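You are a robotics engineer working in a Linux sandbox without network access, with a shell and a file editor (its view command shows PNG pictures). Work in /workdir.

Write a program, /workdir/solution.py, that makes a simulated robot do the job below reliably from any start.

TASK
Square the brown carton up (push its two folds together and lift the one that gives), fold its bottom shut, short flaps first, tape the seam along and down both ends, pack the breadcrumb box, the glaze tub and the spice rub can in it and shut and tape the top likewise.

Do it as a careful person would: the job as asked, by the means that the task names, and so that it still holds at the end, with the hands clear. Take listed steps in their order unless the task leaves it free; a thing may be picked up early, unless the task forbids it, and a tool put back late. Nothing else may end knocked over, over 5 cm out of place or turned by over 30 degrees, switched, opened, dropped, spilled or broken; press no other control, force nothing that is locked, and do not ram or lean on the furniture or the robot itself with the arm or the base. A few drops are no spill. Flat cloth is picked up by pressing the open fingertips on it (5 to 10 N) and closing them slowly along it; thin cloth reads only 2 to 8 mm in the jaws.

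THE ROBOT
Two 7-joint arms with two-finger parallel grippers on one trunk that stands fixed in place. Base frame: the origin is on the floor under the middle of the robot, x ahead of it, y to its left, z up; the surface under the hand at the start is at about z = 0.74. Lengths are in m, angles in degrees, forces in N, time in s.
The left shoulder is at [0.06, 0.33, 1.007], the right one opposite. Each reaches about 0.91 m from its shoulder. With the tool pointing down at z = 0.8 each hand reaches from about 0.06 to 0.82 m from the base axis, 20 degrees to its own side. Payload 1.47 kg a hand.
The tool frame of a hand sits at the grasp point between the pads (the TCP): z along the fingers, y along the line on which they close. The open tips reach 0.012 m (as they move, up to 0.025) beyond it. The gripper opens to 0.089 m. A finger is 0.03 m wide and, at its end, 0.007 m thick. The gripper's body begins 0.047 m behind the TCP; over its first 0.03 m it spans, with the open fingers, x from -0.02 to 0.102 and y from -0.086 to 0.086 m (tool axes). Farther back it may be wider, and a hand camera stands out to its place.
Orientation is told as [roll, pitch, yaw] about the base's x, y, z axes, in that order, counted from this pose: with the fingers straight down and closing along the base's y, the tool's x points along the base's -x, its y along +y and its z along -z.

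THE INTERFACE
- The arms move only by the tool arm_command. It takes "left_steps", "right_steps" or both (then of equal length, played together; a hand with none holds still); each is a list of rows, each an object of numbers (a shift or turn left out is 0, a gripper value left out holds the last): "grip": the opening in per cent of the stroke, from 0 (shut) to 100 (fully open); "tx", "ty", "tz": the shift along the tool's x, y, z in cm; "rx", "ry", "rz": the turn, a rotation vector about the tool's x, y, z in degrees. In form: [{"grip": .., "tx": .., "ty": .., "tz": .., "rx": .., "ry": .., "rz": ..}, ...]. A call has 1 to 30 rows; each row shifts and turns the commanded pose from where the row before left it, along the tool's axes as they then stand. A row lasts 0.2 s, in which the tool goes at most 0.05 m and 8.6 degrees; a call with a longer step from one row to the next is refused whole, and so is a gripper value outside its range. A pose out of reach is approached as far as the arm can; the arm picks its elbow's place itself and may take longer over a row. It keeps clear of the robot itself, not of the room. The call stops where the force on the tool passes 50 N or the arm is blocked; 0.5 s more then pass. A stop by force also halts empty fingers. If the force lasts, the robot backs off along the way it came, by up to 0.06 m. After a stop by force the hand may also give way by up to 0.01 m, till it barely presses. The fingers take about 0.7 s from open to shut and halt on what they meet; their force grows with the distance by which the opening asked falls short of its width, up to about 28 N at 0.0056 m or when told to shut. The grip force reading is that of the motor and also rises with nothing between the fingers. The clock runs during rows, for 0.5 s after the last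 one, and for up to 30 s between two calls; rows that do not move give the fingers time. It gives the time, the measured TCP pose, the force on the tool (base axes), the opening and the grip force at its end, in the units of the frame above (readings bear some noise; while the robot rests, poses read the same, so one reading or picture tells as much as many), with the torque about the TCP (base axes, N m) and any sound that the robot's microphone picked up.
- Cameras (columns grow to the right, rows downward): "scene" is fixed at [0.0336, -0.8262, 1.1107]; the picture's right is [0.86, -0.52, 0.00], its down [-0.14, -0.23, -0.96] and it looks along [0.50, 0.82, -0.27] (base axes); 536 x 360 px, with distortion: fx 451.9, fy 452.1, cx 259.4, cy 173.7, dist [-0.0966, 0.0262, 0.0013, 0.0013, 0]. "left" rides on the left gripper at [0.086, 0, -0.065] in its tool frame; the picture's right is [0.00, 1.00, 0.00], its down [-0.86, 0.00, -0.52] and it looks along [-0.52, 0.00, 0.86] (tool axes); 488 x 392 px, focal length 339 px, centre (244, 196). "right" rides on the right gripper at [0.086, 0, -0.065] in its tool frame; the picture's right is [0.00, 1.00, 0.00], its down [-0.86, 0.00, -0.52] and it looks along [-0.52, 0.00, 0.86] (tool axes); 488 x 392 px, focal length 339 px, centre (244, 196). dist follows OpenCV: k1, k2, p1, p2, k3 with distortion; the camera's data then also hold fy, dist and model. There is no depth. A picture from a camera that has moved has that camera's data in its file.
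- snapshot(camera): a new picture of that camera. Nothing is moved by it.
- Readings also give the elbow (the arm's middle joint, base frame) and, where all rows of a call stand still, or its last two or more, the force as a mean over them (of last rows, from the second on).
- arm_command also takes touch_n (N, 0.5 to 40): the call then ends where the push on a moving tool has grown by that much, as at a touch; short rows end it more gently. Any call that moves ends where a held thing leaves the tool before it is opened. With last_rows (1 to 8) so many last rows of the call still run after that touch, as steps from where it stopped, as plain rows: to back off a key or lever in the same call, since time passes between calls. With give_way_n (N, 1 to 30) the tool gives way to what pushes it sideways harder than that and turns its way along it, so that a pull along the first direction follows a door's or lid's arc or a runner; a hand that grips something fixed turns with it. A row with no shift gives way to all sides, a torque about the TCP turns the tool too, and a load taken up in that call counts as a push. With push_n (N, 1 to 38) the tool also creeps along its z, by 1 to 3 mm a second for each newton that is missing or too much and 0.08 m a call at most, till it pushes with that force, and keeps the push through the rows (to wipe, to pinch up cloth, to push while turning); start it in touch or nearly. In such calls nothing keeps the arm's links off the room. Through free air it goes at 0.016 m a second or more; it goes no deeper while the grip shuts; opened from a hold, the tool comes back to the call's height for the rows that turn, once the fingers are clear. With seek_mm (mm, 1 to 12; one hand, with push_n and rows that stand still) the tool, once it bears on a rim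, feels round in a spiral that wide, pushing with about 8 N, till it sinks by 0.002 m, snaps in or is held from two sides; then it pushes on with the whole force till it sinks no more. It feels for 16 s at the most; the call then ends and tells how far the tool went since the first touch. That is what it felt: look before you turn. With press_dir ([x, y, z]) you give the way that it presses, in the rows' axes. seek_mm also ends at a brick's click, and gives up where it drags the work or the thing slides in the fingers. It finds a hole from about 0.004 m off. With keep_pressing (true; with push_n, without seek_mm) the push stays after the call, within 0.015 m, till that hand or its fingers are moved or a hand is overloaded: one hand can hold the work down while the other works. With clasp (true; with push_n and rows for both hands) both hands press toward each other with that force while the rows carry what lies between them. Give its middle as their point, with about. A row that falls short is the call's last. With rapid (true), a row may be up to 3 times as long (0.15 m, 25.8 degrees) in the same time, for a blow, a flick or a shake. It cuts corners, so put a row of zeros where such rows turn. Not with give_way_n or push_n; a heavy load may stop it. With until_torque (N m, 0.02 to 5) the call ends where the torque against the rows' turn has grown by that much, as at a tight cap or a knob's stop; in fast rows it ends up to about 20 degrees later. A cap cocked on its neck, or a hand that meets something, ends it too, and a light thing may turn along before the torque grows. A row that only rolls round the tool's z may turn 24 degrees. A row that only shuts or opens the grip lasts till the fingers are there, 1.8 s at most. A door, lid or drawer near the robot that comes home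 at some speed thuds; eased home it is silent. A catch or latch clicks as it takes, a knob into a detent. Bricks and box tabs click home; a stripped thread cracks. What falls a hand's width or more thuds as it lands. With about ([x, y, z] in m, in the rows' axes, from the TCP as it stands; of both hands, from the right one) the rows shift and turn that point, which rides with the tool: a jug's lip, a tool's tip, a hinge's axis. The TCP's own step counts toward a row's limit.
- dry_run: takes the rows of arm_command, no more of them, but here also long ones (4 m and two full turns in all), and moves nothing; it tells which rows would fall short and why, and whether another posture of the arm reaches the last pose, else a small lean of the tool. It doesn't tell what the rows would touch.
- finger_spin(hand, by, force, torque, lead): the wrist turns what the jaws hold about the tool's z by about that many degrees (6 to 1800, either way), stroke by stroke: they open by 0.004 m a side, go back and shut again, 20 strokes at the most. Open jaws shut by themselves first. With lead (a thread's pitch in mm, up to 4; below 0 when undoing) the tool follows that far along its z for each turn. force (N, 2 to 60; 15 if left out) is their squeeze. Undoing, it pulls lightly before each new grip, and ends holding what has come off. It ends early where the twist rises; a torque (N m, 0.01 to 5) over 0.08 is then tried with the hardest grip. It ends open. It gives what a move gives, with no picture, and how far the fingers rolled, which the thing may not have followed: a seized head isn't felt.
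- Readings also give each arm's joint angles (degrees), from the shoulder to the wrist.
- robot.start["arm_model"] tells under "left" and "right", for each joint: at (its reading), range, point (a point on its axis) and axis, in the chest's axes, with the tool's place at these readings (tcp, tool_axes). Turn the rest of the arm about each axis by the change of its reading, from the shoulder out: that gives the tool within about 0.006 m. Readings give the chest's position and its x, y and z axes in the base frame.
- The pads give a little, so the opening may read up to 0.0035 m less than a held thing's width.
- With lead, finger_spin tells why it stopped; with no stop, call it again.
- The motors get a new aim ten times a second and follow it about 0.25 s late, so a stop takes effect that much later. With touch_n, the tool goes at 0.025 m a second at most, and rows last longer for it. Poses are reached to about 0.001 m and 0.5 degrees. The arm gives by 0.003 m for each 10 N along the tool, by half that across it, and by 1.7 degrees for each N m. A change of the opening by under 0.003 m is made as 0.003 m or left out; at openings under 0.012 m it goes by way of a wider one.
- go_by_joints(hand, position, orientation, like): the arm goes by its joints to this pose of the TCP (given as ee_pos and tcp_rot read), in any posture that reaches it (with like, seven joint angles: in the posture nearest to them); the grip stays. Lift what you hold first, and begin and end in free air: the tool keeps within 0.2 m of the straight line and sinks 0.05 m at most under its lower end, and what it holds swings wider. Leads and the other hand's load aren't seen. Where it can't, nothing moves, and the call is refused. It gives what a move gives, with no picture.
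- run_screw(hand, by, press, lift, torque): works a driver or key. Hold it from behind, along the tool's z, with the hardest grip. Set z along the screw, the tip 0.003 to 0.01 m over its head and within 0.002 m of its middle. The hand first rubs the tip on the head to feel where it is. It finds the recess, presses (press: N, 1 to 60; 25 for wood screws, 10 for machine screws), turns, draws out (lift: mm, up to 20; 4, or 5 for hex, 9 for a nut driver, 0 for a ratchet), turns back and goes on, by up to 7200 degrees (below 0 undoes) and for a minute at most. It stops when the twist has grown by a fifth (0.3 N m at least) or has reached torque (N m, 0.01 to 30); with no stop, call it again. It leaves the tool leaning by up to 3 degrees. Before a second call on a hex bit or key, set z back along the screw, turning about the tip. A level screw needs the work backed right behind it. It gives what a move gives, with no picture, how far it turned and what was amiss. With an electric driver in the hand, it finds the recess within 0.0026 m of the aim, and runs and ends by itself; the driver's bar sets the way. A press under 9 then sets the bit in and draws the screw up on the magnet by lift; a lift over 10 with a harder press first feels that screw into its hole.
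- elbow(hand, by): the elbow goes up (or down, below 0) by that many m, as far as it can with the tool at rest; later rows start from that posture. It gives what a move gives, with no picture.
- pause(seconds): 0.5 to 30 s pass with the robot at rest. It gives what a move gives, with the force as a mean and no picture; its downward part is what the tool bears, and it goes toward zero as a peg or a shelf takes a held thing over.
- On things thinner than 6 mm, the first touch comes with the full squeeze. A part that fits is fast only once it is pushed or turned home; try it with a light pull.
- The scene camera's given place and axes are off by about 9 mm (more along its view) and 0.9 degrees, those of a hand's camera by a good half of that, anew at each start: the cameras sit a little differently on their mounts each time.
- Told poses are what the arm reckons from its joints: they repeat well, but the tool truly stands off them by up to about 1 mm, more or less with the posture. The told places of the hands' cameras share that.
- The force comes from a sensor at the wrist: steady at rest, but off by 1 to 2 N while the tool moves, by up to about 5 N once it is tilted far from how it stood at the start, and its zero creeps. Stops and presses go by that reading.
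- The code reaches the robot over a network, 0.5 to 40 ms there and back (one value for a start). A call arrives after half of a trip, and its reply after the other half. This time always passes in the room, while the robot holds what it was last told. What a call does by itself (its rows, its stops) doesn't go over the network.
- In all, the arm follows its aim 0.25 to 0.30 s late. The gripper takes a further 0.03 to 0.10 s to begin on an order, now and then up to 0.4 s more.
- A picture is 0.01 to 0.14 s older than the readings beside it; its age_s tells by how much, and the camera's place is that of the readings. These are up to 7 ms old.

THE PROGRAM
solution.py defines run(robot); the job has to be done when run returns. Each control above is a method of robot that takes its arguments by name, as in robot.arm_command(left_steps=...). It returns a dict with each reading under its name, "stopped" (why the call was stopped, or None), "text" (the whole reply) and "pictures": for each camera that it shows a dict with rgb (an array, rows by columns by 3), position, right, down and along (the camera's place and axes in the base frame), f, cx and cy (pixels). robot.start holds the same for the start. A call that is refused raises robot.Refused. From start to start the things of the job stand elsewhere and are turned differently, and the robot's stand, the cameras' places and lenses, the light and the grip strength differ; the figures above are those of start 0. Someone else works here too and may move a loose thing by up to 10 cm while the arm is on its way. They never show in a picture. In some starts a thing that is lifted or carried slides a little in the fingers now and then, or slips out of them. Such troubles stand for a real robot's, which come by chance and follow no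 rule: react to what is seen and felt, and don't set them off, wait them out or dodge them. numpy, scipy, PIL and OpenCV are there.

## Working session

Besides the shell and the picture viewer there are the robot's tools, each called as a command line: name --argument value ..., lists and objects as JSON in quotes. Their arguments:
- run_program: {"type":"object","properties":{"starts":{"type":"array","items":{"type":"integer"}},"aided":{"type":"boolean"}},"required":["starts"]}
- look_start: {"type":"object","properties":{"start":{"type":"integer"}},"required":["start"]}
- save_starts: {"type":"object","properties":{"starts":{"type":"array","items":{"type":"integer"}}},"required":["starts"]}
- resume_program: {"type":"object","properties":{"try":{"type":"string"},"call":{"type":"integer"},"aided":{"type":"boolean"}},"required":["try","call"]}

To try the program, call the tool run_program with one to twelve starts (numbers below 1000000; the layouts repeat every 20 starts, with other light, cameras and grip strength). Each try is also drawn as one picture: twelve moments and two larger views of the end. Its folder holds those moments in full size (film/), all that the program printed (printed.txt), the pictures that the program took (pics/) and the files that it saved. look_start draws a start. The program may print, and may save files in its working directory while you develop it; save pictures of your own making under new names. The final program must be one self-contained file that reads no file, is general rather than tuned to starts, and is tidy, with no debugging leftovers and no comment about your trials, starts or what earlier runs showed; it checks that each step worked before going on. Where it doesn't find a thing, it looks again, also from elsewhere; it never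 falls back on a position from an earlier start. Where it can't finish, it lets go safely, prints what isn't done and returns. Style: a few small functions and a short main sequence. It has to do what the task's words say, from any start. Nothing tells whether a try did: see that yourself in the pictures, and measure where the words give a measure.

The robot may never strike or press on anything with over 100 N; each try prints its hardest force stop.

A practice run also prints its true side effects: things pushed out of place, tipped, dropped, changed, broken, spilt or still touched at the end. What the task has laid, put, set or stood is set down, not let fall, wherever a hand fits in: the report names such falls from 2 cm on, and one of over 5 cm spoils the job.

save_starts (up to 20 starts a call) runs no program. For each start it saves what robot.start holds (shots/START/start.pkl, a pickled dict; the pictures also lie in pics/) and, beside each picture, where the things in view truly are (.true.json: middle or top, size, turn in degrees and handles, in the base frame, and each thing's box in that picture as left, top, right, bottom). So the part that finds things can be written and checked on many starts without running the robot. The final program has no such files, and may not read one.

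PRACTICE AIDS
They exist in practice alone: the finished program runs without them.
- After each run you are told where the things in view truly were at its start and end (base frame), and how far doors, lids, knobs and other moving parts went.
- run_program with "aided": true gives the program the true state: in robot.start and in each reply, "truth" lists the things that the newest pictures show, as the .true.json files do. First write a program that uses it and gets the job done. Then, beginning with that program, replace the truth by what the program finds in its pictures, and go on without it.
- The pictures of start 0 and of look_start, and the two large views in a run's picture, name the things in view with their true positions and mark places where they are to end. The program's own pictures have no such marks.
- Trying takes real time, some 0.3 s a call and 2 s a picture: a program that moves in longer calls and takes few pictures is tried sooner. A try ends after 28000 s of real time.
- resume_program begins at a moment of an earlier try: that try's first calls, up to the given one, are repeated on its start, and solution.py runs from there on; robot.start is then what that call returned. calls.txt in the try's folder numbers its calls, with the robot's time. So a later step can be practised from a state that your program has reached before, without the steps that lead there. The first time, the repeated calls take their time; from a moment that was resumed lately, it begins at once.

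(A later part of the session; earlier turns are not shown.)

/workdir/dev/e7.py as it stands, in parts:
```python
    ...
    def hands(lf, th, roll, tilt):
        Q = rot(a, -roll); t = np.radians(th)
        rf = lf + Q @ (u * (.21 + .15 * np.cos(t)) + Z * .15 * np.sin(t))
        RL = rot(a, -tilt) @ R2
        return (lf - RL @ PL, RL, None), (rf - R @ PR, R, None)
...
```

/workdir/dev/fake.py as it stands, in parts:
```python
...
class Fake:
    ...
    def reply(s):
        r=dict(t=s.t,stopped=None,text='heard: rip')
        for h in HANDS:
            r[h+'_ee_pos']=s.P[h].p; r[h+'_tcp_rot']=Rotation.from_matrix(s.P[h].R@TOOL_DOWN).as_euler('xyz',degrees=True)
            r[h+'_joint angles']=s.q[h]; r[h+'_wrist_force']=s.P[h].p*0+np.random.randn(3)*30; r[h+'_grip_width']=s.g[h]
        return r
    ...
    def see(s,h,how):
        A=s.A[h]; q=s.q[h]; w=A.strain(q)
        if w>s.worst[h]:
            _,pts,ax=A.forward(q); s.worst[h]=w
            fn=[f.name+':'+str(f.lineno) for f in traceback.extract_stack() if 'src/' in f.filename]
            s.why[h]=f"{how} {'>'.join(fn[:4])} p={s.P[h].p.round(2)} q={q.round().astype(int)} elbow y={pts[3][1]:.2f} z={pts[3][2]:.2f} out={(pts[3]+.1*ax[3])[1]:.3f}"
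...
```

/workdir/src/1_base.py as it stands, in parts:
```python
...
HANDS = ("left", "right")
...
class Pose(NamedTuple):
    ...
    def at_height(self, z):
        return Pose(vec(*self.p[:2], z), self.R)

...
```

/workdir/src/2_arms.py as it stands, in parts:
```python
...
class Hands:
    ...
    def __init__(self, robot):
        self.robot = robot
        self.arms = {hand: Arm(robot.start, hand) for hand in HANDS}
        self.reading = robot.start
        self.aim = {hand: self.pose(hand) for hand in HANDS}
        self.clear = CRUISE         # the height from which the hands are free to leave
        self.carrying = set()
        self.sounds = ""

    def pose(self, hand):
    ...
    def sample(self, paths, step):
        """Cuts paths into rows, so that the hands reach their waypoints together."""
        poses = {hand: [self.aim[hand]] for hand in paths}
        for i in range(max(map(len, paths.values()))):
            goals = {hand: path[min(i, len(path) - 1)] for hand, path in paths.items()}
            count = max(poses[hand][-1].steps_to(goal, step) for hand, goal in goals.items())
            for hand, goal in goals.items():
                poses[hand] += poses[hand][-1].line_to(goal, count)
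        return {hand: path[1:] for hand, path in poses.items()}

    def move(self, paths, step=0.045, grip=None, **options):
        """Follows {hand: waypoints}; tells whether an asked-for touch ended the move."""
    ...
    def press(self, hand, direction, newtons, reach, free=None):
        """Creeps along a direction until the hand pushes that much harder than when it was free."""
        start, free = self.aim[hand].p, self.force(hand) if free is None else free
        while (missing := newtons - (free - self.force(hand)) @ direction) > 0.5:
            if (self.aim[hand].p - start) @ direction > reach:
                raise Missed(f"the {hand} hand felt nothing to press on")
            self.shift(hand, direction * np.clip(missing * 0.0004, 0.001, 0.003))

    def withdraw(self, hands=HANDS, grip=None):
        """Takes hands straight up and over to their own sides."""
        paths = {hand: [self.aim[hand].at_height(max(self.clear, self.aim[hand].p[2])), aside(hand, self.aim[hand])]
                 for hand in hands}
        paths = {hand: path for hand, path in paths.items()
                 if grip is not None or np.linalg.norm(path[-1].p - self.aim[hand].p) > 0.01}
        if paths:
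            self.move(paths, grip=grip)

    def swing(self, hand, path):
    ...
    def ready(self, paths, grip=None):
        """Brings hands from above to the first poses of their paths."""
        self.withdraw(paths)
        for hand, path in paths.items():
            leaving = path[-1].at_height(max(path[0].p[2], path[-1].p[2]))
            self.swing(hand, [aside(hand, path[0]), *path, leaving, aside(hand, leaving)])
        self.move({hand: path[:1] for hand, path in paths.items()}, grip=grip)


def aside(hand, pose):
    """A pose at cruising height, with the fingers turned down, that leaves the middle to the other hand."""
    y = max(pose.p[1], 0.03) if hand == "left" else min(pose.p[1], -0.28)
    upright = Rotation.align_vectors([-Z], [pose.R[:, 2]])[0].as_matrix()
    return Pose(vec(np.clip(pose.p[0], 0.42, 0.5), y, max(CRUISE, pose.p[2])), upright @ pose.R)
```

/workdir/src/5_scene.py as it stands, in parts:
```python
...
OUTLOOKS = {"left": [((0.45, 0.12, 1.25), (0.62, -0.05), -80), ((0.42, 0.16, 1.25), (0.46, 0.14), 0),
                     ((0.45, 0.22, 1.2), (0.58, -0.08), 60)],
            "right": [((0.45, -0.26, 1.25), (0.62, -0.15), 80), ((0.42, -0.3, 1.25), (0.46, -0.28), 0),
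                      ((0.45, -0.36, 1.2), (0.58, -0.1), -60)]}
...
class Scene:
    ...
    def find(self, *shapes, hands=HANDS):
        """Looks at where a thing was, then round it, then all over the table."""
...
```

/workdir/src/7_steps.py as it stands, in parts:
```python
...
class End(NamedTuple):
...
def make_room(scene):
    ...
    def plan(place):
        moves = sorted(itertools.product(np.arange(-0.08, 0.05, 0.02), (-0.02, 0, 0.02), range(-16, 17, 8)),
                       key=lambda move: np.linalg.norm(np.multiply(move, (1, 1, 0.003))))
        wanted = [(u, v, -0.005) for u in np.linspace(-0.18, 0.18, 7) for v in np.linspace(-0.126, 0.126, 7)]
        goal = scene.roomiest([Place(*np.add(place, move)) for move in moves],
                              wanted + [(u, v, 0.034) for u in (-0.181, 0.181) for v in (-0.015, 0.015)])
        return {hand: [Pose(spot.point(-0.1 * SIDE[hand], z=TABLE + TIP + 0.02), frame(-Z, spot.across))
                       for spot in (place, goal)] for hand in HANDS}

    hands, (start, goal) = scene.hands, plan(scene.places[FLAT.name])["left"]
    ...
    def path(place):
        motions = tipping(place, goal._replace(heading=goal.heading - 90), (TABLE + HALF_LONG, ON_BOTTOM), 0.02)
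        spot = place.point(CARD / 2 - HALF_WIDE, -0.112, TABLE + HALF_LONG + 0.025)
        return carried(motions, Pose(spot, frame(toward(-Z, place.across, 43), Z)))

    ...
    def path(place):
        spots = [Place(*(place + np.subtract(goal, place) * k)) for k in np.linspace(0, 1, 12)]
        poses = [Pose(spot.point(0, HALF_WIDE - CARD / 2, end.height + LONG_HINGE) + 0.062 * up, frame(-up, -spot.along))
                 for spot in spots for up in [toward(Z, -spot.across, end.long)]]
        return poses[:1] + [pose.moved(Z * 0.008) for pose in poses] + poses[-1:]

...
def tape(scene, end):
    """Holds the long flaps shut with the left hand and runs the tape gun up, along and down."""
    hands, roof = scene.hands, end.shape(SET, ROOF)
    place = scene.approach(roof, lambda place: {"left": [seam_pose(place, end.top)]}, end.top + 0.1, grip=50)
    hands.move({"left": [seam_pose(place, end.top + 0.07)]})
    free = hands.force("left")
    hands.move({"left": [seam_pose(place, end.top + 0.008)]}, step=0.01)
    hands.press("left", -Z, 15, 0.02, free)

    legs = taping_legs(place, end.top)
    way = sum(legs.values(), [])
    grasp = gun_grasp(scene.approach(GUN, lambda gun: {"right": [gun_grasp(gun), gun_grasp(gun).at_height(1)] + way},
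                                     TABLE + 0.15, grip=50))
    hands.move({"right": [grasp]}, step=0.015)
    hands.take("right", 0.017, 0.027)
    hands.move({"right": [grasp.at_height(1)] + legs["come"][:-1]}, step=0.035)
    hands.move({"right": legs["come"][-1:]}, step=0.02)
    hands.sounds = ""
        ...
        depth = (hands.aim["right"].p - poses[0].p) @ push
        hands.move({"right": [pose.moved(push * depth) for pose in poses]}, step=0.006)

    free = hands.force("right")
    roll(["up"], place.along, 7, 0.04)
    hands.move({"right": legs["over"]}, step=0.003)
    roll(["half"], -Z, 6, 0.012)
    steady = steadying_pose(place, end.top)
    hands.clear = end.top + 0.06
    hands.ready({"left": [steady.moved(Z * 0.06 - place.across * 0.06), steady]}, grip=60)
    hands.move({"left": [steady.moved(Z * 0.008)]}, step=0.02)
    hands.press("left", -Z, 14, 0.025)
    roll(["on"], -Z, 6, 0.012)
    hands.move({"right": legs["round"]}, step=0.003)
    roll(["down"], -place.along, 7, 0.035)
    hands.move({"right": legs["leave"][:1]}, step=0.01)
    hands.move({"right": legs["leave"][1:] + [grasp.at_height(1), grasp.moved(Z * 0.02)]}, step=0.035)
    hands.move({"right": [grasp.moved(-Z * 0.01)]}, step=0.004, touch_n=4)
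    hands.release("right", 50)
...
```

```bash
cd /workdir; cat src/3_camera.py src/4_vision.py src/5_scene.py
```

```text
# ---------------------------------------------------------------- cameras

CAMERA_PLACE = vec(0.086, 0, -0.065)
CAMERA_AXES = np.column_stack([Y, unit(vec(-0.8566, 0, -0.516)), unit(vec(-0.516, 0, 0.8566))])


def eye_pose(eye, target, heading):
    """The tool pose whose camera looks from eye at target, the picture's top toward a heading."""
    along, up = unit(target - eye), toward(X, Y, heading)
    down = -unit(up - along * (up @ along))
    return tool_at(eye, np.column_stack([np.cross(down, along), down, along]) @ CAMERA_AXES.T, CAMERA_PLACE)


class View:
    """A hand camera's picture, with the camera's place corrected for its mount."""

    def __init__(self, hand, picture, mount):
        self.hand, self.picture = hand, picture
        self.rgb = np.asarray(picture["rgb"])
        self.f, self.centre = picture["f"], vec(picture["cx"], picture["cy"])
        self.masks = {}
        self.remount(mount)

    def remount(self, mount):
        told = np.array([self.picture[key] for key in ("right", "down", "along")])
        self.position = self.picture["position"] + mount[:3] @ told
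        self.axes = Rotation.from_rotvec(mount[3:]).as_matrix().T @ told

    def project(self, points):
        local = (points - self.position) @ self.axes.T
        return self.f * local[..., :2] / np.maximum(local[..., 2:], 0.02) + self.centre - 0.5

    def rays(self, pixels):
        flat = (np.asarray(pixels) + 0.5 - self.centre) / self.f
        return np.column_stack([flat, np.ones(len(flat))]) @ self.axes

    def on_level(self, pixels, z):
        rays = self.rays(pixels)
        return self.position + rays * ((z - self.position[2]) / np.minimum(rays[:, 2], -0.05))[:, None]


def match_features(views):
    """Pixels that show the same spot, for every pair of views."""
    sift, matcher = cv2.SIFT_create(contrastThreshold=0.02), cv2.BFMatcher()
    found = []
    for view in views:
        grey = cv2.cvtColor(view.rgb, cv2.COLOR_RGB2GRAY)
        points, marks = sift.detectAndCompute(cv2.normalize(grey, None, 0, 255, cv2.NORM_MINMAX), None)
        if len(points) > 10:
            found.append((view, np.array([point.pt for point in points]) - 0.25, marks))
    pairs = []
    for (a, spots_a, marks_a), (b, spots_b, marks_b) in itertools.combinations(found, 2):
        good = [m for m, n in matcher.knnMatch(marks_a, marks_b, k=2) if m.distance < 0.75 * n.distance]
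        if len(good) > 8 and np.linalg.norm(a.position - b.position) > 0.04:
            pairs.append((a, b, spots_a[[m.queryIdx for m in good]], spots_b[[m.trainIdx for m in good]]))
    return pairs


def triangulate(a, b, pixels_a, pixels_b):
    """Where the rays of two views meet, and by how many pixels they miss each other."""
    u, v, base = a.rays(pixels_a), b.rays(pixels_b), b.position - a.position
    normal = np.cross(u, v)
    size = np.maximum(np.linalg.norm(normal, axis=1), 1e-6)
    s = np.sum(np.cross(base, v) * normal, axis=1) / size ** 2
    t = np.sum(np.cross(base, u) * normal, axis=1) / size ** 2
    miss = a.f * (normal @ base) / size / np.hypot(s, t)
    return (a.position + u * s[:, None] + b.position + v * t[:, None]) / 2, miss


def calibrate(views):
    """Finds how each camera sits on its mount; also gives the spots that the views agree on."""
    spread = np.tile([0.005, 0.005, 0.012, 0.01, 0.01, 0.01], 2)

    def misses(values, pairs):
        for view in views:
            view.remount((values * spread).reshape(2, 6)[HANDS.index(view.hand)])
        return np.concatenate([triangulate(*pair)[1] / 0.3 for pair in pairs] + [values])

    def sound(pair, limit):
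        points, miss = triangulate(*pair)
        keep = (np.abs(miss) < limit) & (points[:, 2] > TABLE - 0.06) & (points[:, 2] < TABLE + 0.3)
        return (*pair[:2], pair[2][keep], pair[3][keep])

    values, pairs = np.zeros(12), match_features(views)
    for limit in (25, 4, 1.2):
        kept = [sound(pair, limit) for pair in pairs]
        values = least_squares(misses, values, args=(kept,), loss="soft_l1").x
        misses(values, kept)
    for hand in HANDS:
        if sum(len(pair[2]) for pair in kept if hand in (pair[0].hand, pair[1].hand)) < 40:
            raise Trouble(f"the {hand} camera saw too little to be calibrated")
    return dict(zip(HANDS, (values * spread).reshape(2, 6))), np.vstack([triangulate(*pair)[0] for pair in kept])


# ---------------------------------------------------------------- shapes and finding them

HALF_LONG, HALF_WIDE = 0.109, 0.0788        # outer faces of the squared carton
LONG_HINGE, SHORT_HINGE = 0.051, 0.047      # the flaps' creases, from the middle of the walls
FLAP, CARD = 0.076, 0.0035
OPEN, SHUT = (0, 0), (90, 90)               # angles of the short and the long flaps of one end


class Shape(NamedTuple):
    """How a thing looks."""
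    name: str
    colour: str
    period: int         # the turn after which it looks the same
    solids: list        # convex parts that show the colour
    foot: object = None  # of a body under them that may show it or bear a label


class Place(NamedTuple):
    x: float
    y: float
    heading: float

    @property
    def along(self):
        return toward(X, Y, self.heading)

    @property
    def across(self):
        return toward(X, Y, self.heading + 90)

    def point(self, along=0.0, across=0.0, z=0.0):
        return vec(self.x, self.y, z) + along * self.along + across * self.across

    def facing(self, heading):
        """The same place, told from the end that points nearer to a heading."""
        return self._replace(heading=heading + (self.heading - heading + 90) % 180 - 90)

    def distance(self, other):
        """How far a point 0.1 m from the middle moves between two places, at most."""
        return np.hypot(self.x - other.x, self.y - other.y) + 0.1 * np.radians(abs(self.heading - other.heading))


def block(xs, ys, zs):
    return np.array(list(itertools.product(xs, ys, zs)), float)


def disc(x, y, z, radius):
    return np.array([vec(x, y, z) + radius * toward(X, Y, angle) for angle in range(0, 360, 15)])


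def carton_shape(upper, lower, height, stance=np.eye(3), shear=0):
    """The squared carton: its flaps' angles at both ends, the height of its middle and how it is tipped."""
    solids = []
    walls = ((X, HALF_LONG, 0.075, SHORT_HINGE), (Y, HALF_WIDE, 0.107, LONG_HINGE))
    for (kind, (axis, half, width, hinge)), side in itertools.product(enumerate(walls), (1, -1)):
        out = side * axis
        along, middle = np.cross(Z, out), out * (half - CARD / 2)
        card = (-CARD / 2, CARD / 2)
        solids.append(middle + block((-width, width), card, (-hinge, hinge)) @ [along, out, Z])
        for end, angle in ((Z, upper[kind]), (-Z, lower[kind])):
            axes = [along, toward(out, end, angle), toward(end, -out, angle)]
            solids.append(middle + end * hinge + block((0.003 - width, width - 0.003), card, (0, FLAP)) @ axes)
    skew = np.eye(3) + np.tan(np.radians(shear)) * np.outer(X, Y)
    period = 180 if upper == lower or stance[2, 2] > 0.5 else 360
    return Shape("carton", "brown", period, [solid @ (stance @ skew).T + Z * height for solid in solids])


FLAT = Shape("carton", "brown", 180, [block((-0.181, 0.181), (-0.05, 0.05), (TABLE, TABLE + 0.008)),
                                      block((-0.178, 0.178), (-0.126, 0.126), (TABLE, TABLE + 0.009))])
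GUN = Shape("tape gun", "red", 360, [disc(0.037, 0.0105, TABLE + 0.054, 0.034),
                                     block((-0.154, -0.024), (-0.028, -0.006), (TABLE + 0.015, TABLE + 0.043))])
BOX = Shape("breadcrumb box", "yellow", 180, [block((-0.0475, 0.0475), (-0.026, 0.026), (TABLE, TABLE + 0.04))])
TUB = Shape("glaze tub", "red", 15, [disc(0, 0, TABLE + 0.043, 0.027)], disc(0, 0, TABLE, 0.021))
CAN = Shape("spice rub can", "green", 15, [disc(0, 0, TABLE + 0.036, 0.026)], disc(0, 0, TABLE, 0.026))
GOODS = (BOX, TUB, CAN)


def tints(view):
    """Red over green and green over blue as logarithms, zero for grey, and the brightness."""
    picture = cv2.GaussianBlur(view.rgb.astype(np.float32), (0, 0), 0.8) + 4
    red, green, blue = np.log(picture).transpose(2, 0, 1)
    a, b, light = red - green, green - blue, picture.mean(axis=2)
    grey = (light > 70) & (light < 245) & (np.abs(a - 0.02) < 0.12) & (np.abs(b - 0.06) < 0.14)
    if grey.mean() < 0.02:
        return a, b, light
    return a - np.median(a[grey]), b - np.median(b[grey]), light


def blobs(mask, least):
    outlines = cv2.findContours(mask.astype(np.uint8), cv2.RETR_EXTERNAL, cv2.CHAIN_APPROX_SIMPLE)[0]
    return [outline for outline in outlines if cv2.contourArea(outline) > least]


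def colour_map(view, colour):
    """1 where a view shows the colour, -1 where it does not and 0 where the fingers or a glare hide it."""
    if colour not in view.masks:
        a, b, light = tints(view)
        if colour == "brown":
            mask = (a + b > 0.22) & (a > 0.04) & (a - b < 0.25) & (b - a < 0.33) & (light > 22)
        else:
            tinted = {"red": (a > 0.3) & (a - b > 0.28), "green": (a < -0.11) & (b > -0.03),
                      "yellow": b - np.maximum(a, 0) > np.interp(light, (150, 220), (0.2, 0.07))}[colour] & (light > 35)
            mask = np.zeros(light.shape, np.uint8)
            for outline in blobs(cv2.morphologyEx(tinted.astype(np.uint8), cv2.MORPH_CLOSE, np.ones((5, 5))), 40):
                solid = cv2.contourArea(outline) > 0.5 * cv2.contourArea(cv2.convexHull(outline))
                cv2.fillPoly(mask, [cv2.convexHull(outline) if solid or colour != "red" else outline], 1)
        _, parts = cv2.connectedComponents(((light < 80) & (mask == 0)).astype(np.uint8))
        fingers = np.isin(parts, parts[-1][parts[-1] > 0])
        fingers[:len(parts) // 2] = False
        hidden = cv2.dilate(fingers.astype(np.uint8), np.ones((5, 5))) | (light > 225) & (mask == 0)
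        view.masks[colour] = cv2.GaussianBlur(np.float32(np.where(hidden, 0, 2.0 * mask - 1)), (0, 0), 1.5)
    return view.masks[colour]


def silhouette(view, shape, place):
    """2 where the shape's colour must show in a view and 1 where it may."""
    canvas = np.zeros(view.rgb.shape[:2], np.uint8)
    axes = np.array([place.along, place.across, Z])
    body = [] if shape.foot is None else [(np.vstack([shape.foot, *shape.solids]), 1)]
    for solid, value in body + [(solid, 2) for solid in shape.solids]:
        corners = view.project(solid @ axes + place.point())
        cv2.fillConvexPoly(canvas, cv2.convexHull(np.int32(corners * 16)), value, shift=4)
    return canvas


def overlap(views, shape, place):
    """Pixels of the right colour less those of a wrong one; a view that misses the thing counts little."""
    total = 0
    for view in views:
        colours, mask = colour_map(view, shape.colour), silhouette(view, shape, place)
        score = float(colours[mask == 2].sum() + np.maximum(colours[mask == 1], 0).sum() / 2)
        total += max(score, score / 8)
    return total


def likeness(views, shape, place):
    """Near 1 where the shape's silhouette is filled with its colour and the rim round it is not."""
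    inside, rim = [], []
    for view in views:
        colours, mask = colour_map(view, shape.colour), silhouette(view, shape, place)
        near, far = (cv2.dilate(mask, np.ones((size, size))) > 0 for size in (5, 15))
        inside.append(colours[mask == 2])
        rim.append(-colours[far > near])
    means = [part.sum() / (np.abs(part).sum() + 100) for part in map(np.concatenate, (inside, rim))]
    return sum(means) / 2


def refine(views, shape, guess):
    scale = vec(0.01, 0.01, 4 * (shape.period > 15))
    result = minimize(lambda d: 3 * d @ d - overlap(views, shape, Place(*(guess + d * scale))), np.zeros(3),
                      method="Nelder-Mead",
                      options=dict(initial_simplex=np.vstack([np.zeros(3), np.eye(3)]), xatol=0.03, fatol=np.inf))
    return Place(*(guess + result.x * scale))


def guesses(views, shape, heading):
    """Places that put the shape on a blob of its colour, turned the way that covers most."""
    anchors = [np.mean(solid, axis=0) for solid in (shape.solids if shape is GUN else [np.vstack(shape.solids)])]
    size = np.prod(np.sort(np.ptp(np.vstack(shape.solids), axis=0))[1:])
    level, spots = anchors[0][2], []
    for view in views:
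        least = 0.08 * size * (view.f / (view.position[2] - level + 0.1)) ** 2
        for outline in blobs(colour_map(view, shape.colour) > 0.5, least):
            moments = cv2.moments(outline)
            spot = view.on_level([vec(moments["m10"], moments["m01"]) / moments["m00"]], level)[0]
            if 0.15 < spot[0] < 0.85 and abs(spot[1]) < 0.65 and all(np.linalg.norm(spot - s) > 0.025 for s in spots):
                spots.append(spot)
    headings = heading + np.arange(-shape.period / 2, shape.period / 2, 15)
    return [max((Place(*(spot - turn(Z, h) @ anchor)[:2], h) for h in headings for anchor in anchors),
                key=lambda place: overlap(views, shape, place)) for spot in spots]


def best_fit(views, shapes, starts):
    """The shape and the place that explain the views best, as (likeness, shape, place)."""
    places = [(shape, refine(views, shape, refine(views, shape, start))) for shape in shapes for start in starts]
    return max([(likeness(views, *fit), *fit) for fit in places], key=lambda fit: fit[0], default=(0, None, None))

# ---------------------------------------------------------------- what is on the table

OUTLOOKS = {"left": [((0.45, 0.12, 1.25), (0.62, -0.05), -80), ((0.42, 0.16, 1.25), (0.46, 0.14), 0),
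                     ((0.45, 0.22, 1.2), (0.58, -0.08), 60)],
            "right": [((0.45, -0.26, 1.25), (0.62, -0.15), 80), ((0.42, -0.3, 1.25), (0.46, -0.28), 0),
                      ((0.45, -0.36, 1.2), (0.58, -0.1), -60)]}
FOOTPRINTS = {GUN.name: [(0.04, 0.01, 0.064), (-0.05, -0.017, 0.02), (-0.12, -0.017, 0.02), (0.13, -0.04, 0.03)],
              BOX.name: [(along, 0, 0.03) for along in (-0.024, 0, 0.024)],
              TUB.name: [(0, 0, 0.027)], CAN.name: [(0, 0, 0.026)]}
LEAFLET_LEAN = 0.58


def leaflet_foot(spots):
    """The line x = a * y + b where the leaning leaflet stands, from the spots seen above the things."""
    x, y, z = spots[spots[:, 2] > TABLE + 0.07].T
    if len(x) < 20:
        return vec(0, 1)
    foot = x - LEAFLET_LEAN * (z - TABLE)
    line = vec(0, np.median(foot))
    for scale in (0.03, 0.005):
        line = least_squares(lambda line: np.polyval(line, y) - foot, line, loss="cauchy", f_scale=scale).x
    return line


class Scene:
    """Where the things were last seen, and the room that they leave."""

    def __init__(self, hands):
        self.hands = hands
        self.mounts = dict.fromkeys(HANDS, np.zeros(6))
        self.places = {FLAT.name: Place(0.45, -0.1, -90), GUN.name: Place(0.5, -0.4, 0)}
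        self.places.update({good.name: Place(0.45, 0.2, 0) for good in GOODS})
        self.leaflet = None

    def view(self, hand):
        return View(hand, self.hands.robot.snapshot(camera=hand)["pictures"][hand], self.mounts[hand])

    def views_from(self, outlooks):
        views = []
        for hand, spots in outlooks.items():
            self.hands.withdraw(outlooks)
            for eye, target, heading in spots:
                self.hands.swing(hand, [eye_pose(vec(*eye), vec(*target, TABLE), heading)])
                views.append(self.view(hand))
        return views

    def survey(self):
        pictures = self.hands.robot.start["pictures"]
        views = [View(hand, pictures[hand], self.mounts[hand]) for hand in HANDS] + self.views_from(OUTLOOKS)
        self.mounts, spots = calibrate(views)
        self.leaflet = leaflet_foot(spots)
        for shape in (FLAT, GUN, *GOODS):
            if not self.identify(views, [shape]):
                self.find(shape)

    def identify(self, views, shapes):
        """Notes where the views show a thing, and gives the one of its shapes that it has."""
        known = self.places[shapes[0].name]
        fit, shape, place = best_fit(views, shapes, [known])
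        if fit < 0.9:
            gun_hub = self.places[GUN.name].point(0.04)
            for candidate in shapes:
                starts = [start for start in guesses(views, candidate, known.heading)
                          if candidate is not TUB or np.linalg.norm(start.point() - gun_hub) > 0.06]
                fit, shape, place = max((fit, shape, place), best_fit(views, [candidate], starts), key=lambda f: f[0])
        if fit > 0.75:
            self.places[shape.name] = place
            return shape

    def find(self, *shapes, hands=HANDS):
        """Looks at where a thing was, then round it, then all over the table."""
        x, y, _ = self.places[shapes[0].name]
        near = {hand: [((x - 0.04, np.clip(y + SIDE[hand] * 0.2, -0.4, 0.2), 1.26), (x + 0.02, y), 60 * SIDE[hand])]
                for hand in hands}
        for outlooks in (near, {hand: OUTLOOKS[hand] for hand in hands}):
            shape = self.identify(self.views_from(outlooks), shapes)
            if shape:
                return shape
        raise Trouble(f"the {shapes[0].name} was not found")

    def approach(self, shape, plan, height, grip):
        """Brings hands over the start of the paths planned for a thing's place, and looks if it is still there."""
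        earlier = None
        for _ in range(4):
            known = self.places[shape.name]
            paths = {hand: [path[0].at_height(height)] + path for hand, path in plan(known).items()}
            self.hands.ready(paths, grip)
            self.hands.clear = height
            fit, _, place = best_fit([self.view(hand) for hand in paths], [shape], [known])
            if fit > 0.88 and place.distance(known) < 0.012:
                self.places[shape.name] = Place(*np.mean([place, known], axis=0))
            if fit > 0.55 and place.distance(known) < 0.015 or earlier and earlier.distance(known) < 0.006:
                return self.places[shape.name]
            earlier = known
            self.find(shape, hands=tuple(paths))
        raise Trouble(f"the {shape.name} does not stay where it was seen")

    def room(self, point):
        """The distance from a point on the table to the nearest thing other than the carton."""
        gaps = [np.linalg.norm(point - self.places[name].point(along, across)) - radius
                for name, discs in FOOTPRINTS.items() if name in self.places for along, across, radius in discs]
        return min(*gaps, np.polyval(self.leaflet, point[1]) - point[0])

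    def roomiest(self, places, wanted):
        """The first of some places at which points (along, across) have the room wanted, else the best."""
        return max(places, key=lambda place: min(0, *(self.room(place.point(u, v)) - room for u, v, room in wanted)))

    def spots(self, gap, farthest, heading):
        """Places at a distance before the leaflet, which keeps them off the table's edge."""
        ys = sorted(np.arange(-0.06, -0.225, -0.01), key=lambda y: abs(y + 0.112))
        spots = [(min(farthest, np.polyval(self.leaflet, y) - gap), y) for y in ys]
        return [Place(x, y, heading(x, y)) for x, y in spots]

    def squaring_spot(self):
        wanted = [(u, v, 0.01) for u in (-0.22, -0.18, -0.14, 0.11) for v in (-0.03, 0.03)]
        wanted += [(u, v, 0.02) for u in (-0.11, 0.11) for v in (-0.12, -0.06, 0.06, 0.12)]
        return self.roomiest(self.spots(0.22, 0.52, lambda x, y: -90), wanted)

    def folding_spot(self):
        """Where the carton has a short flap toward each hand and leaves room to pick up the goods."""
        wanted = [(u, v, room) for u, room in ((-0.11, 0.085), (0.11, 0.02)) for v in (-0.08, 0, 0.08)]
        return self.roomiest(self.spots(0.24, 0.49, lambda x, y: -90), wanted)

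    def taping_spot(self):
        """Where the carton's seam runs past the right shoulder and the tape gun fits behind it."""
        places = self.spots(0.21, 0.52, lambda x, y: -164 - 110 * (x - 0.44) + 120 * (y + 0.11))
        return self.roomiest(places, [(0, 0, 0.165)])
```

```bash
cd /workdir; cat dev/tail.py dev/go.py dev/s.sh dev/lg.sh dev/fake.py dev/crop.py; ls runs | tail -20
```

```text
# ================================================================ dev tail
import base64, pickle, traceback, time
from PIL import Image
np.set_printoptions(precision=3, suppress=True, linewidth=250)
LOG = open('log.txt', 'w'); TRUTH = {}; DEV = dict(n=N0, step=-1, fit=0)
def log(*a): print(*a, file=LOG, flush=True)
def where():
    fs = [f for f in traceback.extract_stack() if f.name not in ('where', 'call', 'run', '<lambda>', 'move', 'wrapped', 'best_fit') and f.filename == __file__]
    return '>'.join(f.name for f in fs[:4])
def carton_truth(T):
    o = ''
    walls = [T.get(n) for n in ('brown carton', 'brown carton back wall', 'brown carton left wall', 'brown carton right wall')]
    c = [None if w is None else np.array(w['centre']) for w in walls]
    mid = (c[0] + c[1]) / 2 if c[0] is not None and c[1] is not None else (c[2] + c[3]) / 2 if c[2] is not None and c[3] is not None else None
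    if mid is not None: o += f' mid={mid}'
    if walls[0]: o += f" yaw={walls[0].get('yaw')} tilt={walls[0].get('tilt')}"
    o += ' ' + ' '.join(''.join(w[0] for w in n.split()[2:-1]) + ('W' if 'wall' in n else '') + '=%.0f' % t['now'] for n, t in sorted(T.items()) if 'now' in t and n.startswith('brown'))
    return o
def truth_of(name, T):
    if name == 'carton': return carton_truth(T)
    return ' '.join(f"{t['centre']} yaw={t.get('yaw')} tilt={t.get('tilt')}" for n, t in T.items() if name in n and 'centre' in t)
class Proxy:
    def __init__(s, robot): s.r = robot; s.Refused = robot.Refused; s.start = dict(robot.start)
    def __getattr__(s, name):
        def call(**k):
            rows = max(len(k.get(h + '_steps', [])) for h in HANDS)
            if DEV['step'] in SNAP and rows > CHUNK and not any(w in where() for w in ('withdraw', 'ready', 'find')):
                for i in range(0, rows, CHUNK):
                    r = call(**{a: b[i:i + CHUNK] if a.endswith('_steps') else b for a, b in k.items()})
                    if r['stopped']: break
                return r
            try: r = getattr(s.r, name)(**k)
            except s.r.Refused as e:
                DEV['n'] += REFUSED_COUNTS; log('   REFUSED', name, where(), str(e)[:300]); raise
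            DEV['n'] += 1
            if name == 'snapshot':
                TRUTH.clear(); TRUTH.update({t['name']: t for t in r.get('truth') or []})
                log(DEV['n'], 'snap', k['camera'], *([carton_truth(TRUTH)] if k['camera'] == 'scene' else [])); return r
            opts = {a: (len(b) if a.endswith('steps') else b) for a, b in k.items() if a not in ('position', 'orientation', 'like')}
            o = f"{DEV['n']} {r['t']:.1f} {where()} " + ' '.join(f"{a.replace('_steps', '')}={b}" for a, b in opts.items())
            for h in HANDS:
                o += f" |{h[0].upper()} {np.array(r[h + '_ee_pos'])} F{np.round(r[h + '_wrist_force'], 1)} w{r[h + '_grip_width'] * 1000:.1f}"
                if name == 'go_by_joints' and k['hand'] == h: o += f" q{np.round(r[h + '_joint angles']).astype(int)}"
            notes = [l for l in r['text'].split('\n') if not l.startswith(('t:', 'left_', 'right_', 'chest', 'stops so', 'left joints allow', 'right joints allow', 'stopped'))]
            log(o.replace('  ', ' ').replace('[ ', '['), *([f"STOP {r['stopped']}"] if r['stopped'] else []), *[n[:200] for n in notes])
            if name == 'arm_command' and DEV['step'] in SNAP and rows >= SNAP_ROWS and not any(w in where() for w in ('withdraw', 'ready', 'find')): s.snapshot(camera='scene')
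            return r
        return call
real_fit = best_fit
def best_fit(views, shapes, starts):
    t0 = time.process_time(); fit, shape, place = real_fit(views, shapes, starts)
    if shape is None: log('   FIT none', shapes[0].name); return fit, shape, place
    DEV['fit'] += 1
    log(f"   FIT#{DEV['fit']} {where()} {shape.name}[{[s is shape for s in shapes].index(True)}/{len(shapes)}] {fit:.2f} {np.array(place)} from {np.array(starts[0])} ({len(views)} views {time.process_time() - t0:.1f}s) TRUE {truth_of(shape.name, TRUTH)}")
    if len(views) < 7 or fit < .9:
        ims = []
        for v in views[-4:]:
            im = v.rgb.copy(); cv2.drawContours(im, cv2.findContours((silhouette(v, shape, place) == 2).astype(np.uint8), cv2.RETR_LIST, cv2.CHAIN_APPROX_NONE)[0], -1, (0, 255, 255), 1); ims.append(im)
        Image.fromarray(np.hstack(ims)).save(f"fit{DEV['fit']:02d}.jpg", quality=88)
        pickle.dump([(v.hand, {k: x for k, x in v.picture.items()}) for v in views] + [dict(TRUTH), tuple(starts[0])], open(f"fit{DEV['fit']:02d}.pkl", 'wb'))
    return fit, shape, place
def freeze(v):
    return ('Place', tuple(v)) if isinstance(v, Place) else {k: freeze(x) for k, x in v.items()} if isinstance(v, dict) else v
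def thaw(v):
    return Place(*v[1]) if isinstance(v, tuple) and v and isinstance(v[0], str) and v[0] == 'Place' else {k: thaw(x) for k, x in v.items()} if isinstance(v, dict) else v
class Until(BaseException): pass
def dev_step(n, step):
    def wrapped(scene, *args):
        if n < FIRST: return
        if n == FIRST and STATE and DEV['step'] < 0:
            st = pickle.loads(base64.b64decode(STATE)); vars(scene).update(thaw(st['scene'])); scene.hands.clear = st['clear']
        DEV['step'] = n
        pickle.dump(dict(n=DEV['n'], scene=freeze({k: v for k, v in vars(scene).items() if k != 'hands'}), clear=scene.hands.clear,
                         model={k: scene.hands.robot.start[k] for k in ('arm_model', 'chest position')}), open(f'state{n:02d}.pkl', 'wb'))
        if n > LAST: raise Until
        log(f'==== {n} {JOB[n][0]} (after call {DEV["n"]})')
        try: return step(scene, *args)
        except Exception as e:
            log('!!!!', repr(e), '' if isinstance(e, Trouble) else traceback.format_exc()); print('!!', n, repr(e)[:150])
            if HALT: scene.hands.robot.snapshot(camera='scene'); raise Until
            raise
        finally:
            if n and END_SNAP: scene.hands.robot.snapshot(camera='scene')
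    return wrapped
for n, job in enumerate(JOB): JOB[n] = (job[0], dev_step(n, job[1]), *job[2:])
real_run = run
def run(robot):
    robot = Proxy(robot)
    if STATE: robot.start.update(pickle.loads(base64.b64decode(STATE))['model'])
    try: real_run(robot)
    except Until: pass
"""go.py [last=N] [snap=1,2] [rows=N] [halt=0] [from=RUN:STEP] -> solution.py with the dev tail"""
import sys,glob,pickle,base64,ast
a=dict(x.split('=') for x in sys.argv[1:]); first,state,n0=0,'',0
if 'from' in a:
    run,first=a['from'].split(':'); first=int(first); d=glob.glob(f'/workdir/runs/{run}*')[0]
    raw=open(f'{d}/state{first:02d}.pkl','rb').read(); n0=pickle.loads(raw)['n']; state=base64.b64encode(raw).decode(); print('resume',d.split('/')[-1],'call',n0)
s=''.join(open(f).read() for f in sorted(glob.glob('/workdir/src/*.py')))
s+=f"\nN0={n0}; FIRST={first}; LAST={a.get('last',99)}; SNAP=[{a.get('snap','')}]; SNAP_ROWS={a.get('rows',1)}; CHUNK={a.get('chunk',99)}; HALT={a.get('halt',1)}; END_SNAP={a.get('end',1)}; REFUSED_COUNTS=0; STATE='{state}'\n"+open('/workdir/dev/tail.py').read()
ast.parse(s); open('/workdir/solution.py','w').write(s)
#!/bin/bash
/workdir/dev/lg.sh "$1" "${2:-====}" 400 | grep -v "${3:-withdraw\|swing\|ready}" | sed 's/ [bflr][bt]=-\?[01]\b//g; s/ w0.0//g; s/snap scene//; s/ [lr]W=[0-9]*//g; s/ from \[[^]]*\]//; s/ ([0-9]* views [0-9.]*s)//; s/F\[-\?\.\?[0-9]\? \?-\?0\?\.[0-9]\? -\?0\?\.[0-9]\? -\?0\?\.[0-9]\?\]//g; s/F\[-\?0\?\.[0-9]\? -\?0\?\.[0-9]\? -\?0\?\.[0-9]\?\]//g; s/left=/l/; s/right=/r/; s/  */ /g' | cut -c1-${4:-200}
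#!/bin/bash
# lg.sh RUN [pattern-from] : compact log
d=$(ls -d /workdir/runs/$1* | head -1); sed -n "/${2:-====}/,\$p" $d/log.txt | grep -v "snap left\|snap right" | sed 's/\b0\.\([0-9]\)/.\1/g; s/  */ /g; s/ \]/]/g' | cut -c1-${3:-260}
"""kinematic stand-in for the robot: checks code and postures over the 20 layouts"""
import warnings; warnings.simplefilter('ignore')
import sys,pickle,glob,time,traceback
sys.path.insert(0,'/workdir/dev')
from layouts import truth,flat
for f in sorted(glob.glob('/workdir/src/*.py')): exec(compile(open(f).read(),f,'exec'))
import os; VERB=os.environ.get('V'); LIM=float(os.environ.get('LIM',4)); STEPS=eval(os.environ.get('STEPS','range(99)'))
GUNS={0:(.45,-.43,10),2:(.40,-.46,10),4:(.53,-.40,10),6:(.54,-.44,10),8:(.42,-.42,20),10:(.42,-.4,10),11:(.47,-.42,36),16:(.47,-.40,10),17:(.55,-.40,10),18:(.5,-.45,20),19:(.55,-.36,10)}
class Fake:
    class Refused(Exception): pass
    def __init__(s,i):
        s.start=pickle.load(open(f'/workdir/shots/{i}/start.pkl','rb')); s.A={h:Arm(s.start,h) for h in HANDS}
        s.q={h:np.array(s.start[h+'_joint angles']) for h in HANDS}; s.P={h:s.A[h].forward(s.q[h])[0] for h in HANDS}; s.t=0; s.why={}; s.worst={h:0 for h in HANDS}; s.g=dict(left=.089,right=.089)
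        s.start=dict(s.start,**s.reply())
    def reply(s):
        r=dict(t=s.t,stopped=None,text='heard: rip')
        for h in HANDS:
            r[h+'_ee_pos']=s.P[h].p; r[h+'_tcp_rot']=Rotation.from_matrix(s.P[h].R@TOOL_DOWN).as_euler('xyz',degrees=True)
            r[h+'_joint angles']=s.q[h]; r[h+'_wrist_force']=s.P[h].p*0+np.random.randn(3)*30; r[h+'_grip_width']=s.g[h]
        return r
    def arm_command(s,**k):
        for h in HANDS:
            for r in k.get(h+'_steps',[]):
                d=vec(r['tx'],r['ty'],r['tz'])/100; w=vec(r['rx'],r['ry'],r['rz']); assert np.linalg.norm(d)<=.05 and np.linalg.norm(w)<=8.6
                P=s.P[h]; s.P[h]=Pose(P.p+P.R@d,P.R@Rotation.from_rotvec(w,degrees=True).as_matrix())
                q=s.A[h].solve(s.P[h],s.q[h],20)
                if q is None: raise Trouble(f'{h} out of reach at {s.P[h].p.round(3)} q={s.q[h].round()}')
                s.q[h]=q; s.see(h,'rows')
        s.t+=.5+.2*max(len(k.get(h+'_steps',[])) for h in HANDS); return s.reply()
    def see(s,h,how):
        A=s.A[h]; q=s.q[h]; w=A.strain(q)
        if w>s.worst[h]:
            _,pts,ax=A.forward(q); s.worst[h]=w
            fn=[f.name+':'+str(f.lineno) for f in traceback.extract_stack() if 'src/' in f.filename]
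            s.why[h]=f"{how} {'>'.join(fn[:4])} p={s.P[h].p.round(2)} q={q.round().astype(int)} elbow y={pts[3][1]:.2f} z={pts[3][2]:.2f} out={(pts[3]+.1*ax[3])[1]:.3f}"
    def go_by_joints(s,hand,position,orientation,like):
        s.t+=1+np.abs(s.q[hand]-like).max()/60; s.q[hand]=np.array(like); s.P[hand]=s.A[hand].forward(s.q[hand])[0]; s.see(hand,'joints'); return s.reply()
def setup(i):
    T=truth(i); R=Fake(i); S=Scene(Hands(R)); c,u=flat(T)
    tp=lambda n:Place(*T[n]['centre'][:2],T[n]['yaw'])
    P={'carton':Place(*c,np.degrees(np.arctan2(u[1],u[0]))),'tape gun':tp('red tape gun') if 'red tape gun' in T else Place(*GUNS[i]),**{g.name:tp(g.name) for g in GOODS}}
    L=tp('carton leaflet') if 'carton leaflet' in T else {11:Place(.74,-.1,-110),13:Place(.78,-.1,-90),15:Place(.81,-.1,-90),17:Place(.82,-.1,-90),18:Place(.73,-.1,-95)}[i]
    f=L.point(0,-.0965); a=L.along[0]/L.along[1]
    def survey(s): s.views_from(OUTLOOKS); s.places=P; s.leaflet=vec(a,f[0]-a*f[1])
    JOB[0]=('survey',survey); return R,S
Scene.view=lambda s,h:None
Scene.identify=lambda s,v,shapes:shapes[0]
best_fit=lambda v,shapes,starts:(1,shapes[0],starts[0])
Hands.take=lambda s,*a:None
Hands.press=lambda s,h,d,*a:s.shift(h,d*.01)
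def one(i):
    R,S=setup(i); o=f'{i:2d}'
    for n,(name,step,*args) in enumerate(JOB):
        R.worst={h:0 for h in HANDS}
        for _ in range(6):
            try: step(S,*args); break
            except Missed: continue
            except Trouble as e: o+=f'\n     [{name}: {e}]'; R.q={h:np.array(R.start[h+'_joint angles']) for h in HANDS}; R.P={h:R.A[h].forward(R.q[h])[0] for h in HANDS}; S.hands.aim=dict(R.P); S.hands.reading=R.reply(); break
        w=max(R.worst.values())
        h=HANDS[R.worst["right"]==w]
        if w>LIM: o+=f'\n   {n}{h[0]} {w:.0f} {R.why[h]}' if VERB else f' {n}{h[0].upper()}:{w:.0f}'
        if n==0: o+=' S=%.2f %.2f F=%.2f %.2f W=%.2f %.2f %.0f'%(*S.squaring_spot()[:2],*S.folding_spot()[:2],*S.taping_spot())
    return o+f' t={R.t:.0f}'
if __name__=='__main__':
    from multiprocessing import Pool
    for r in Pool(2).imap(one,[int(a) for a in sys.argv[1:]] or range(20)): print(r,flush=True)
import sys
from PIL import Image, ImageDraw
# crop.py dir cols scale x0,y0,x1,y1 names...
d,cols,sc,box=sys.argv[1],int(sys.argv[2]),float(sys.argv[3]),tuple(map(int,sys.argv[4].split(','))); fs=sys.argv[5:]
import glob; d=glob.glob(f'/workdir/runs/{d}*')[0]
w,h=int((box[2]-box[0])*sc),int((box[3]-box[1])*sc)
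W=Image.new('RGB',(w*cols,h*((len(fs)+cols-1)//cols)))
for k,f in enumerate(fs):
    i=Image.open(f'{d}/pics/{f}_scene.png' if f.isdigit() else f'{d}/{f}').convert('RGB').crop(box).resize((w,h),Image.LANCZOS)
    ImageDraw.Draw(i).text((2,0),f,fill=(255,255,0)); W.paste(i,((k%cols)*w,(k//cols)*h))
W.save('/workdir/tmp/a.png')
028_start1
028_start11
028_start12
028_start15
028_start5
029_start0
029_start11
029_start2
029_start6
030_start0
031_start0
032_start0
032_start11
032_start5
033_start0
033_start11
033_start5
034_start0
035_start0
036_start0
```

```bash
cd /workdir; python3 dev/go.py from=036_start0:6 last=6 snap=6 rows=3 chunk=30
```

```text
resume 036_start0 call 160
```

resume_program --try "036_start0" --call 160 --aided true

```text
start 0: the program ran to its end; ended at 200 s after 5 calls; force stops 0; side effects: none; picture: runs/037_start0/film.png
truly, at the start (base frame, m): brown carton middle [0.364, -0.026, 0.742], turned -80.0 degrees; breadcrumb box middle [0.248, 0.148, 0.76], turned 167.0 degrees; brown carton inside top [0.32, -0.034, 0.818], turned -80.0 degrees; glaze tub middle [0.482, 0.167, 0.761], turned 135.0 degrees; spice rub can middle [0.387, 0.211, 0.758], turned 71.0 degrees; brown carton back top flap middle [0.477, -0.159, 0.751], turned to 0.0 degrees (shut 90.0, open 0.0); brown carton back wall middle [0.389, -0.174, 0.751], turned to 178.0 degrees (shut 90.0, open 0.0); brown carton right top flap middle [0.478, -0.189, 0.744], turned to -0.0 degrees (shut 90.0, open 0.0); brown carton right wall middle [0.395, -0.204, 0.744], turned to 2.0 degrees (shut 90.0, open 0.0); brown carton left top flap middle [0.443, 0.018, 0.748], turned to 0.0 degrees (shut 90.0, open 0.0); brown carton front top flap middle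 [0.452, -0.011, 0.742], turned to 0.0 degrees (shut 90.0, open 0.0); brown carton back bottom flap middle [0.302, -0.189, 0.751], turned to 0.0 degrees (shut 90.0, open 0.0); brown carton left wall middle [0.359, 0.004, 0.748], turned to 2.0 degrees (shut 90.0, open 0.0); brown carton right bottom flap middle [0.311, -0.218, 0.744], turned to -0.0 degrees (shut 90.0, open 0.0); carton leaflet middle [0.703, -0.194, 0.873], turned -90.0 degrees; brown carton front bottom flap middle [0.277, -0.041, 0.742], turned to 0.0 degrees (shut 90.0, open 0.0)
truly, at the end (base frame, m): brown carton middle [0.373, -0.048, 0.866], turned -159.0 degrees; breadcrumb box middle [0.248, 0.148, 0.76], turned 167.0 degrees; brown carton inside top [0.401, -0.119, 0.911], turned -159.0 degrees; glaze tub middle [0.482, 0.167, 0.761], turned 135.0 degrees; spice rub can middle [0.387, 0.211, 0.758], turned 71.0 degrees; brown carton front bottom flap middle [0.383, -0.071, 0.946], turned to 41.9 degrees (shut 90.0, open 0.0); brown carton right bottom flap middle [0.335, -0.147, 0.914], turned to 88.7 degrees (shut 90.0, open 0.0); brown carton back bottom flap middle [0.413, -0.164, 0.94], turned to 52.9 degrees (shut 90.0, open 0.0); brown carton left bottom flap middle [0.462, -0.094, 0.914], turned to 88.5 degrees (shut 90.0, open 0.0); brown carton right wall middle [0.299, -0.159, 0.866], turned to 87.5 degrees (shut 90.0, open 0.0); brown carton back wall middle [0.424, -0.193, 0.866], turned to 92.5 degrees (shut 90.0, open 0.0); brown carton left wall middle [0.498, -0.081, 0.866], turned to 87.5 degrees (shut 90.0, open 0.0); brown carton right top flap middle [0.299, -0.159, 0.782], turned to -0.0 degrees (shut 90.0, open 0.0); brown carton front top flap middle [0.374, -0.048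, 0.778], turned to 0.5 degrees (shut 90.0, open 0.0); brown carton back top flap middle [0.423, -0.192, 0.778], turned to 1.8 degrees (shut 90.0, open 0.0); brown carton left top flap middle [0.498, -0.081, 0.782], turned to 0.0 degrees (shut 90.0, open 0.0)
truly, parts that move: brown carton back top flap turns from 90 (shut) to 0 (open) degrees: 0 at the start, -0.9 to 8.1 on the way, 1.8 at the end; brown carton back wall turns from 90 (shut) to 0 (open) degrees: 178 at the start, 92.3 to 178 on the way, 92.5 at the end; brown carton right top flap turns from 90 (shut) to 0 (open) degrees: -0 at the start, -0 to -0 on the way, -0 at the end; brown carton right wall turns from 90 (shut) to 0 (open) degrees: 2 at the start, 2 to 87.7 on the way, 87.5 at the end; brown carton left top flap turns from 90 (shut) to 0 (open) degrees: 0 at the start, 0 to 0 on the way, 0 at the end; brown carton front top flap turns from 90 (shut) to 0 (open) degrees: 0 at the start, 0 to 2.3 on the way, 0.5 at the end; brown carton back bottom flap turns from 90 (shut) to 0 (open) degrees: 0 at the start, -0.3 to 90.1 on the way, 52.9 at the end; brown carton left wall turns from 90 (shut) to 0 (open) degrees: 2 at the start, 2 to 87.7 on the way, 87.5 at the end
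!! 6 Trouble('the left hand fell short of its aim')
```

```bash
cd /workdir; dev/lg.sh 037 "==== 6" 330; ls runs/037_start0/pics
```

```text
==== 6 tape the bottom (after call 160)
161 195.2 tape>approach>ready>swing hand=left |L [.42 .029 1.128] F[-.4 .3 .2] w0.0 q[0 -2 36 92 7 88 -13] |R [.342 -.242 1.177] F[-.1 .2 .2] w0.0
162 198.0 tape>approach>ready>swing hand=left |L [.42 .03 1.08] F[-.5 .3 .1] w0.0 q[57 -2 -17 101 0 81 -120] |R [.341 -.242 1.177] F[-.1 .1 .3] w0.0
163 199.6 tape>approach>ready left=5 |L [.338 -.115 1.03] F[.2 .1 .1] w44.4 |R [.341 -.242 1.177] F[.1 .2 .1] w0.0 left hand out of reach, approached as far as the arm can: row 5 (row 5: the arm would meet the other arm; short by .04 m and 5.0 degrees)
!!!! Trouble('the left hand fell short of its aim') 
164 snap scene mid=[ .398 -.12 .866] yaw=-159.0 tilt=90 bb=53 bt=2 bW=92 fb=42 ft=0 lb=88 lt=0 lW=88 rb=89 rt=-0 rW=88
165 snap scene mid=[ .398 -.12 .866] yaw=-159.0 tilt=90 bb=53 bt=2 bW=92 fb=42 ft=0 lb=88 lt=0 lW=88 rb=89 rt=-0 rW=88
190_scene.json
190_scene.png
194_scene.json
194_scene.png
195_scene.json
195_scene.png
```

```bash
cd /workdir; python3 - <<'E'
import re
def sub(f,a,b,n=1):
    s=open(f).read(); assert a in s,(f,a); open(f,'w').write(s.replace(a,b) if n==0 else s.replace(a,b,n))
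f='src/2_arms.py'
sub(f,"""        self.carrying = set()
        self.sounds = ""
""","""        self.carrying, self.holding_down = set(), set()
        self.sounds = ""

    @property
    def free(self):
        return [hand for hand in HANDS if hand not in self.carrying | self.holding_down]
""")
sub(f,'''    def withdraw(self, hands=HANDS, grip=None):
        """Takes hands straight up and over to their own sides."""
        paths = {hand: [self.aim[hand].at_height(max(self.clear, self.aim[hand].p[2])), aside(hand, self.aim[hand])]
                 for hand in hands}
        paths = {hand: path for hand, path in paths.items()
                 if grip is not None or np.linalg.norm(path[-1].p - self.aim[hand].p) > 0.01}
        if paths:
            self.move(paths, grip=grip)
''','''    def withdraw(self):
        """Takes the free hands straight up and over to their own sides."""
        self.move({hand: [pose.at_height(max(self.clear, pose.p[2])), aside(hand, pose)]
                   for hand, pose in self.aim.items()
                   if hand in self.free and np.linalg.norm(aside(hand, pose).p - pose.p) > 0.01})
''')
sub(f,"for i in range(max(map(len, paths.values()))):","for i in range(max(map(len, paths.values()), default=0)):")
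sub(f,"self.withdraw(paths)","self.withdraw()")
f='src/5_scene.py'
sub(f,"""        for hand, spots in outlooks.items():
            self.hands.withdraw(outlooks)
            for eye, target, heading in spots:
""","""        for hand in self.hands.free:
            self.hands.withdraw()
            for eye, target, heading in outlooks[hand]:
""")
sub(f,"def find(self, *shapes, hands=HANDS):","def find(self, *shapes):")
sub(f,"""                for hand in hands}
        for outlooks in (near, {hand: OUTLOOKS[hand] for hand in hands}):""","""                for hand in HANDS}
        for outlooks in (near, OUTLOOKS):""")
sub(f,"self.find(shape, hands=tuple(paths))","self.find(shape)")
f='src/7_steps.py'
sub(f,"""    hands.press("left", -Z, 15, 0.02, free)
""","""    hands.press("left", -Z, 15, 0.02, free)
    hands.holding_down.add("left")
""")
sub(f,"""    hands.clear = end.top + 0.06
""","""    hands.clear = end.top + 0.06
    hands.holding_down.clear()
""")
sub('dev/fake.py',"    def see(s,h,how):","    def pause(s,seconds): s.t+=seconds; return s.reply()\n    def see(s,h,how):")
E
python3 dev/go.py from=036_start0:6 last=6 snap=6 rows=3 chunk=30
```

```text
resume 036_start0 call 160
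```

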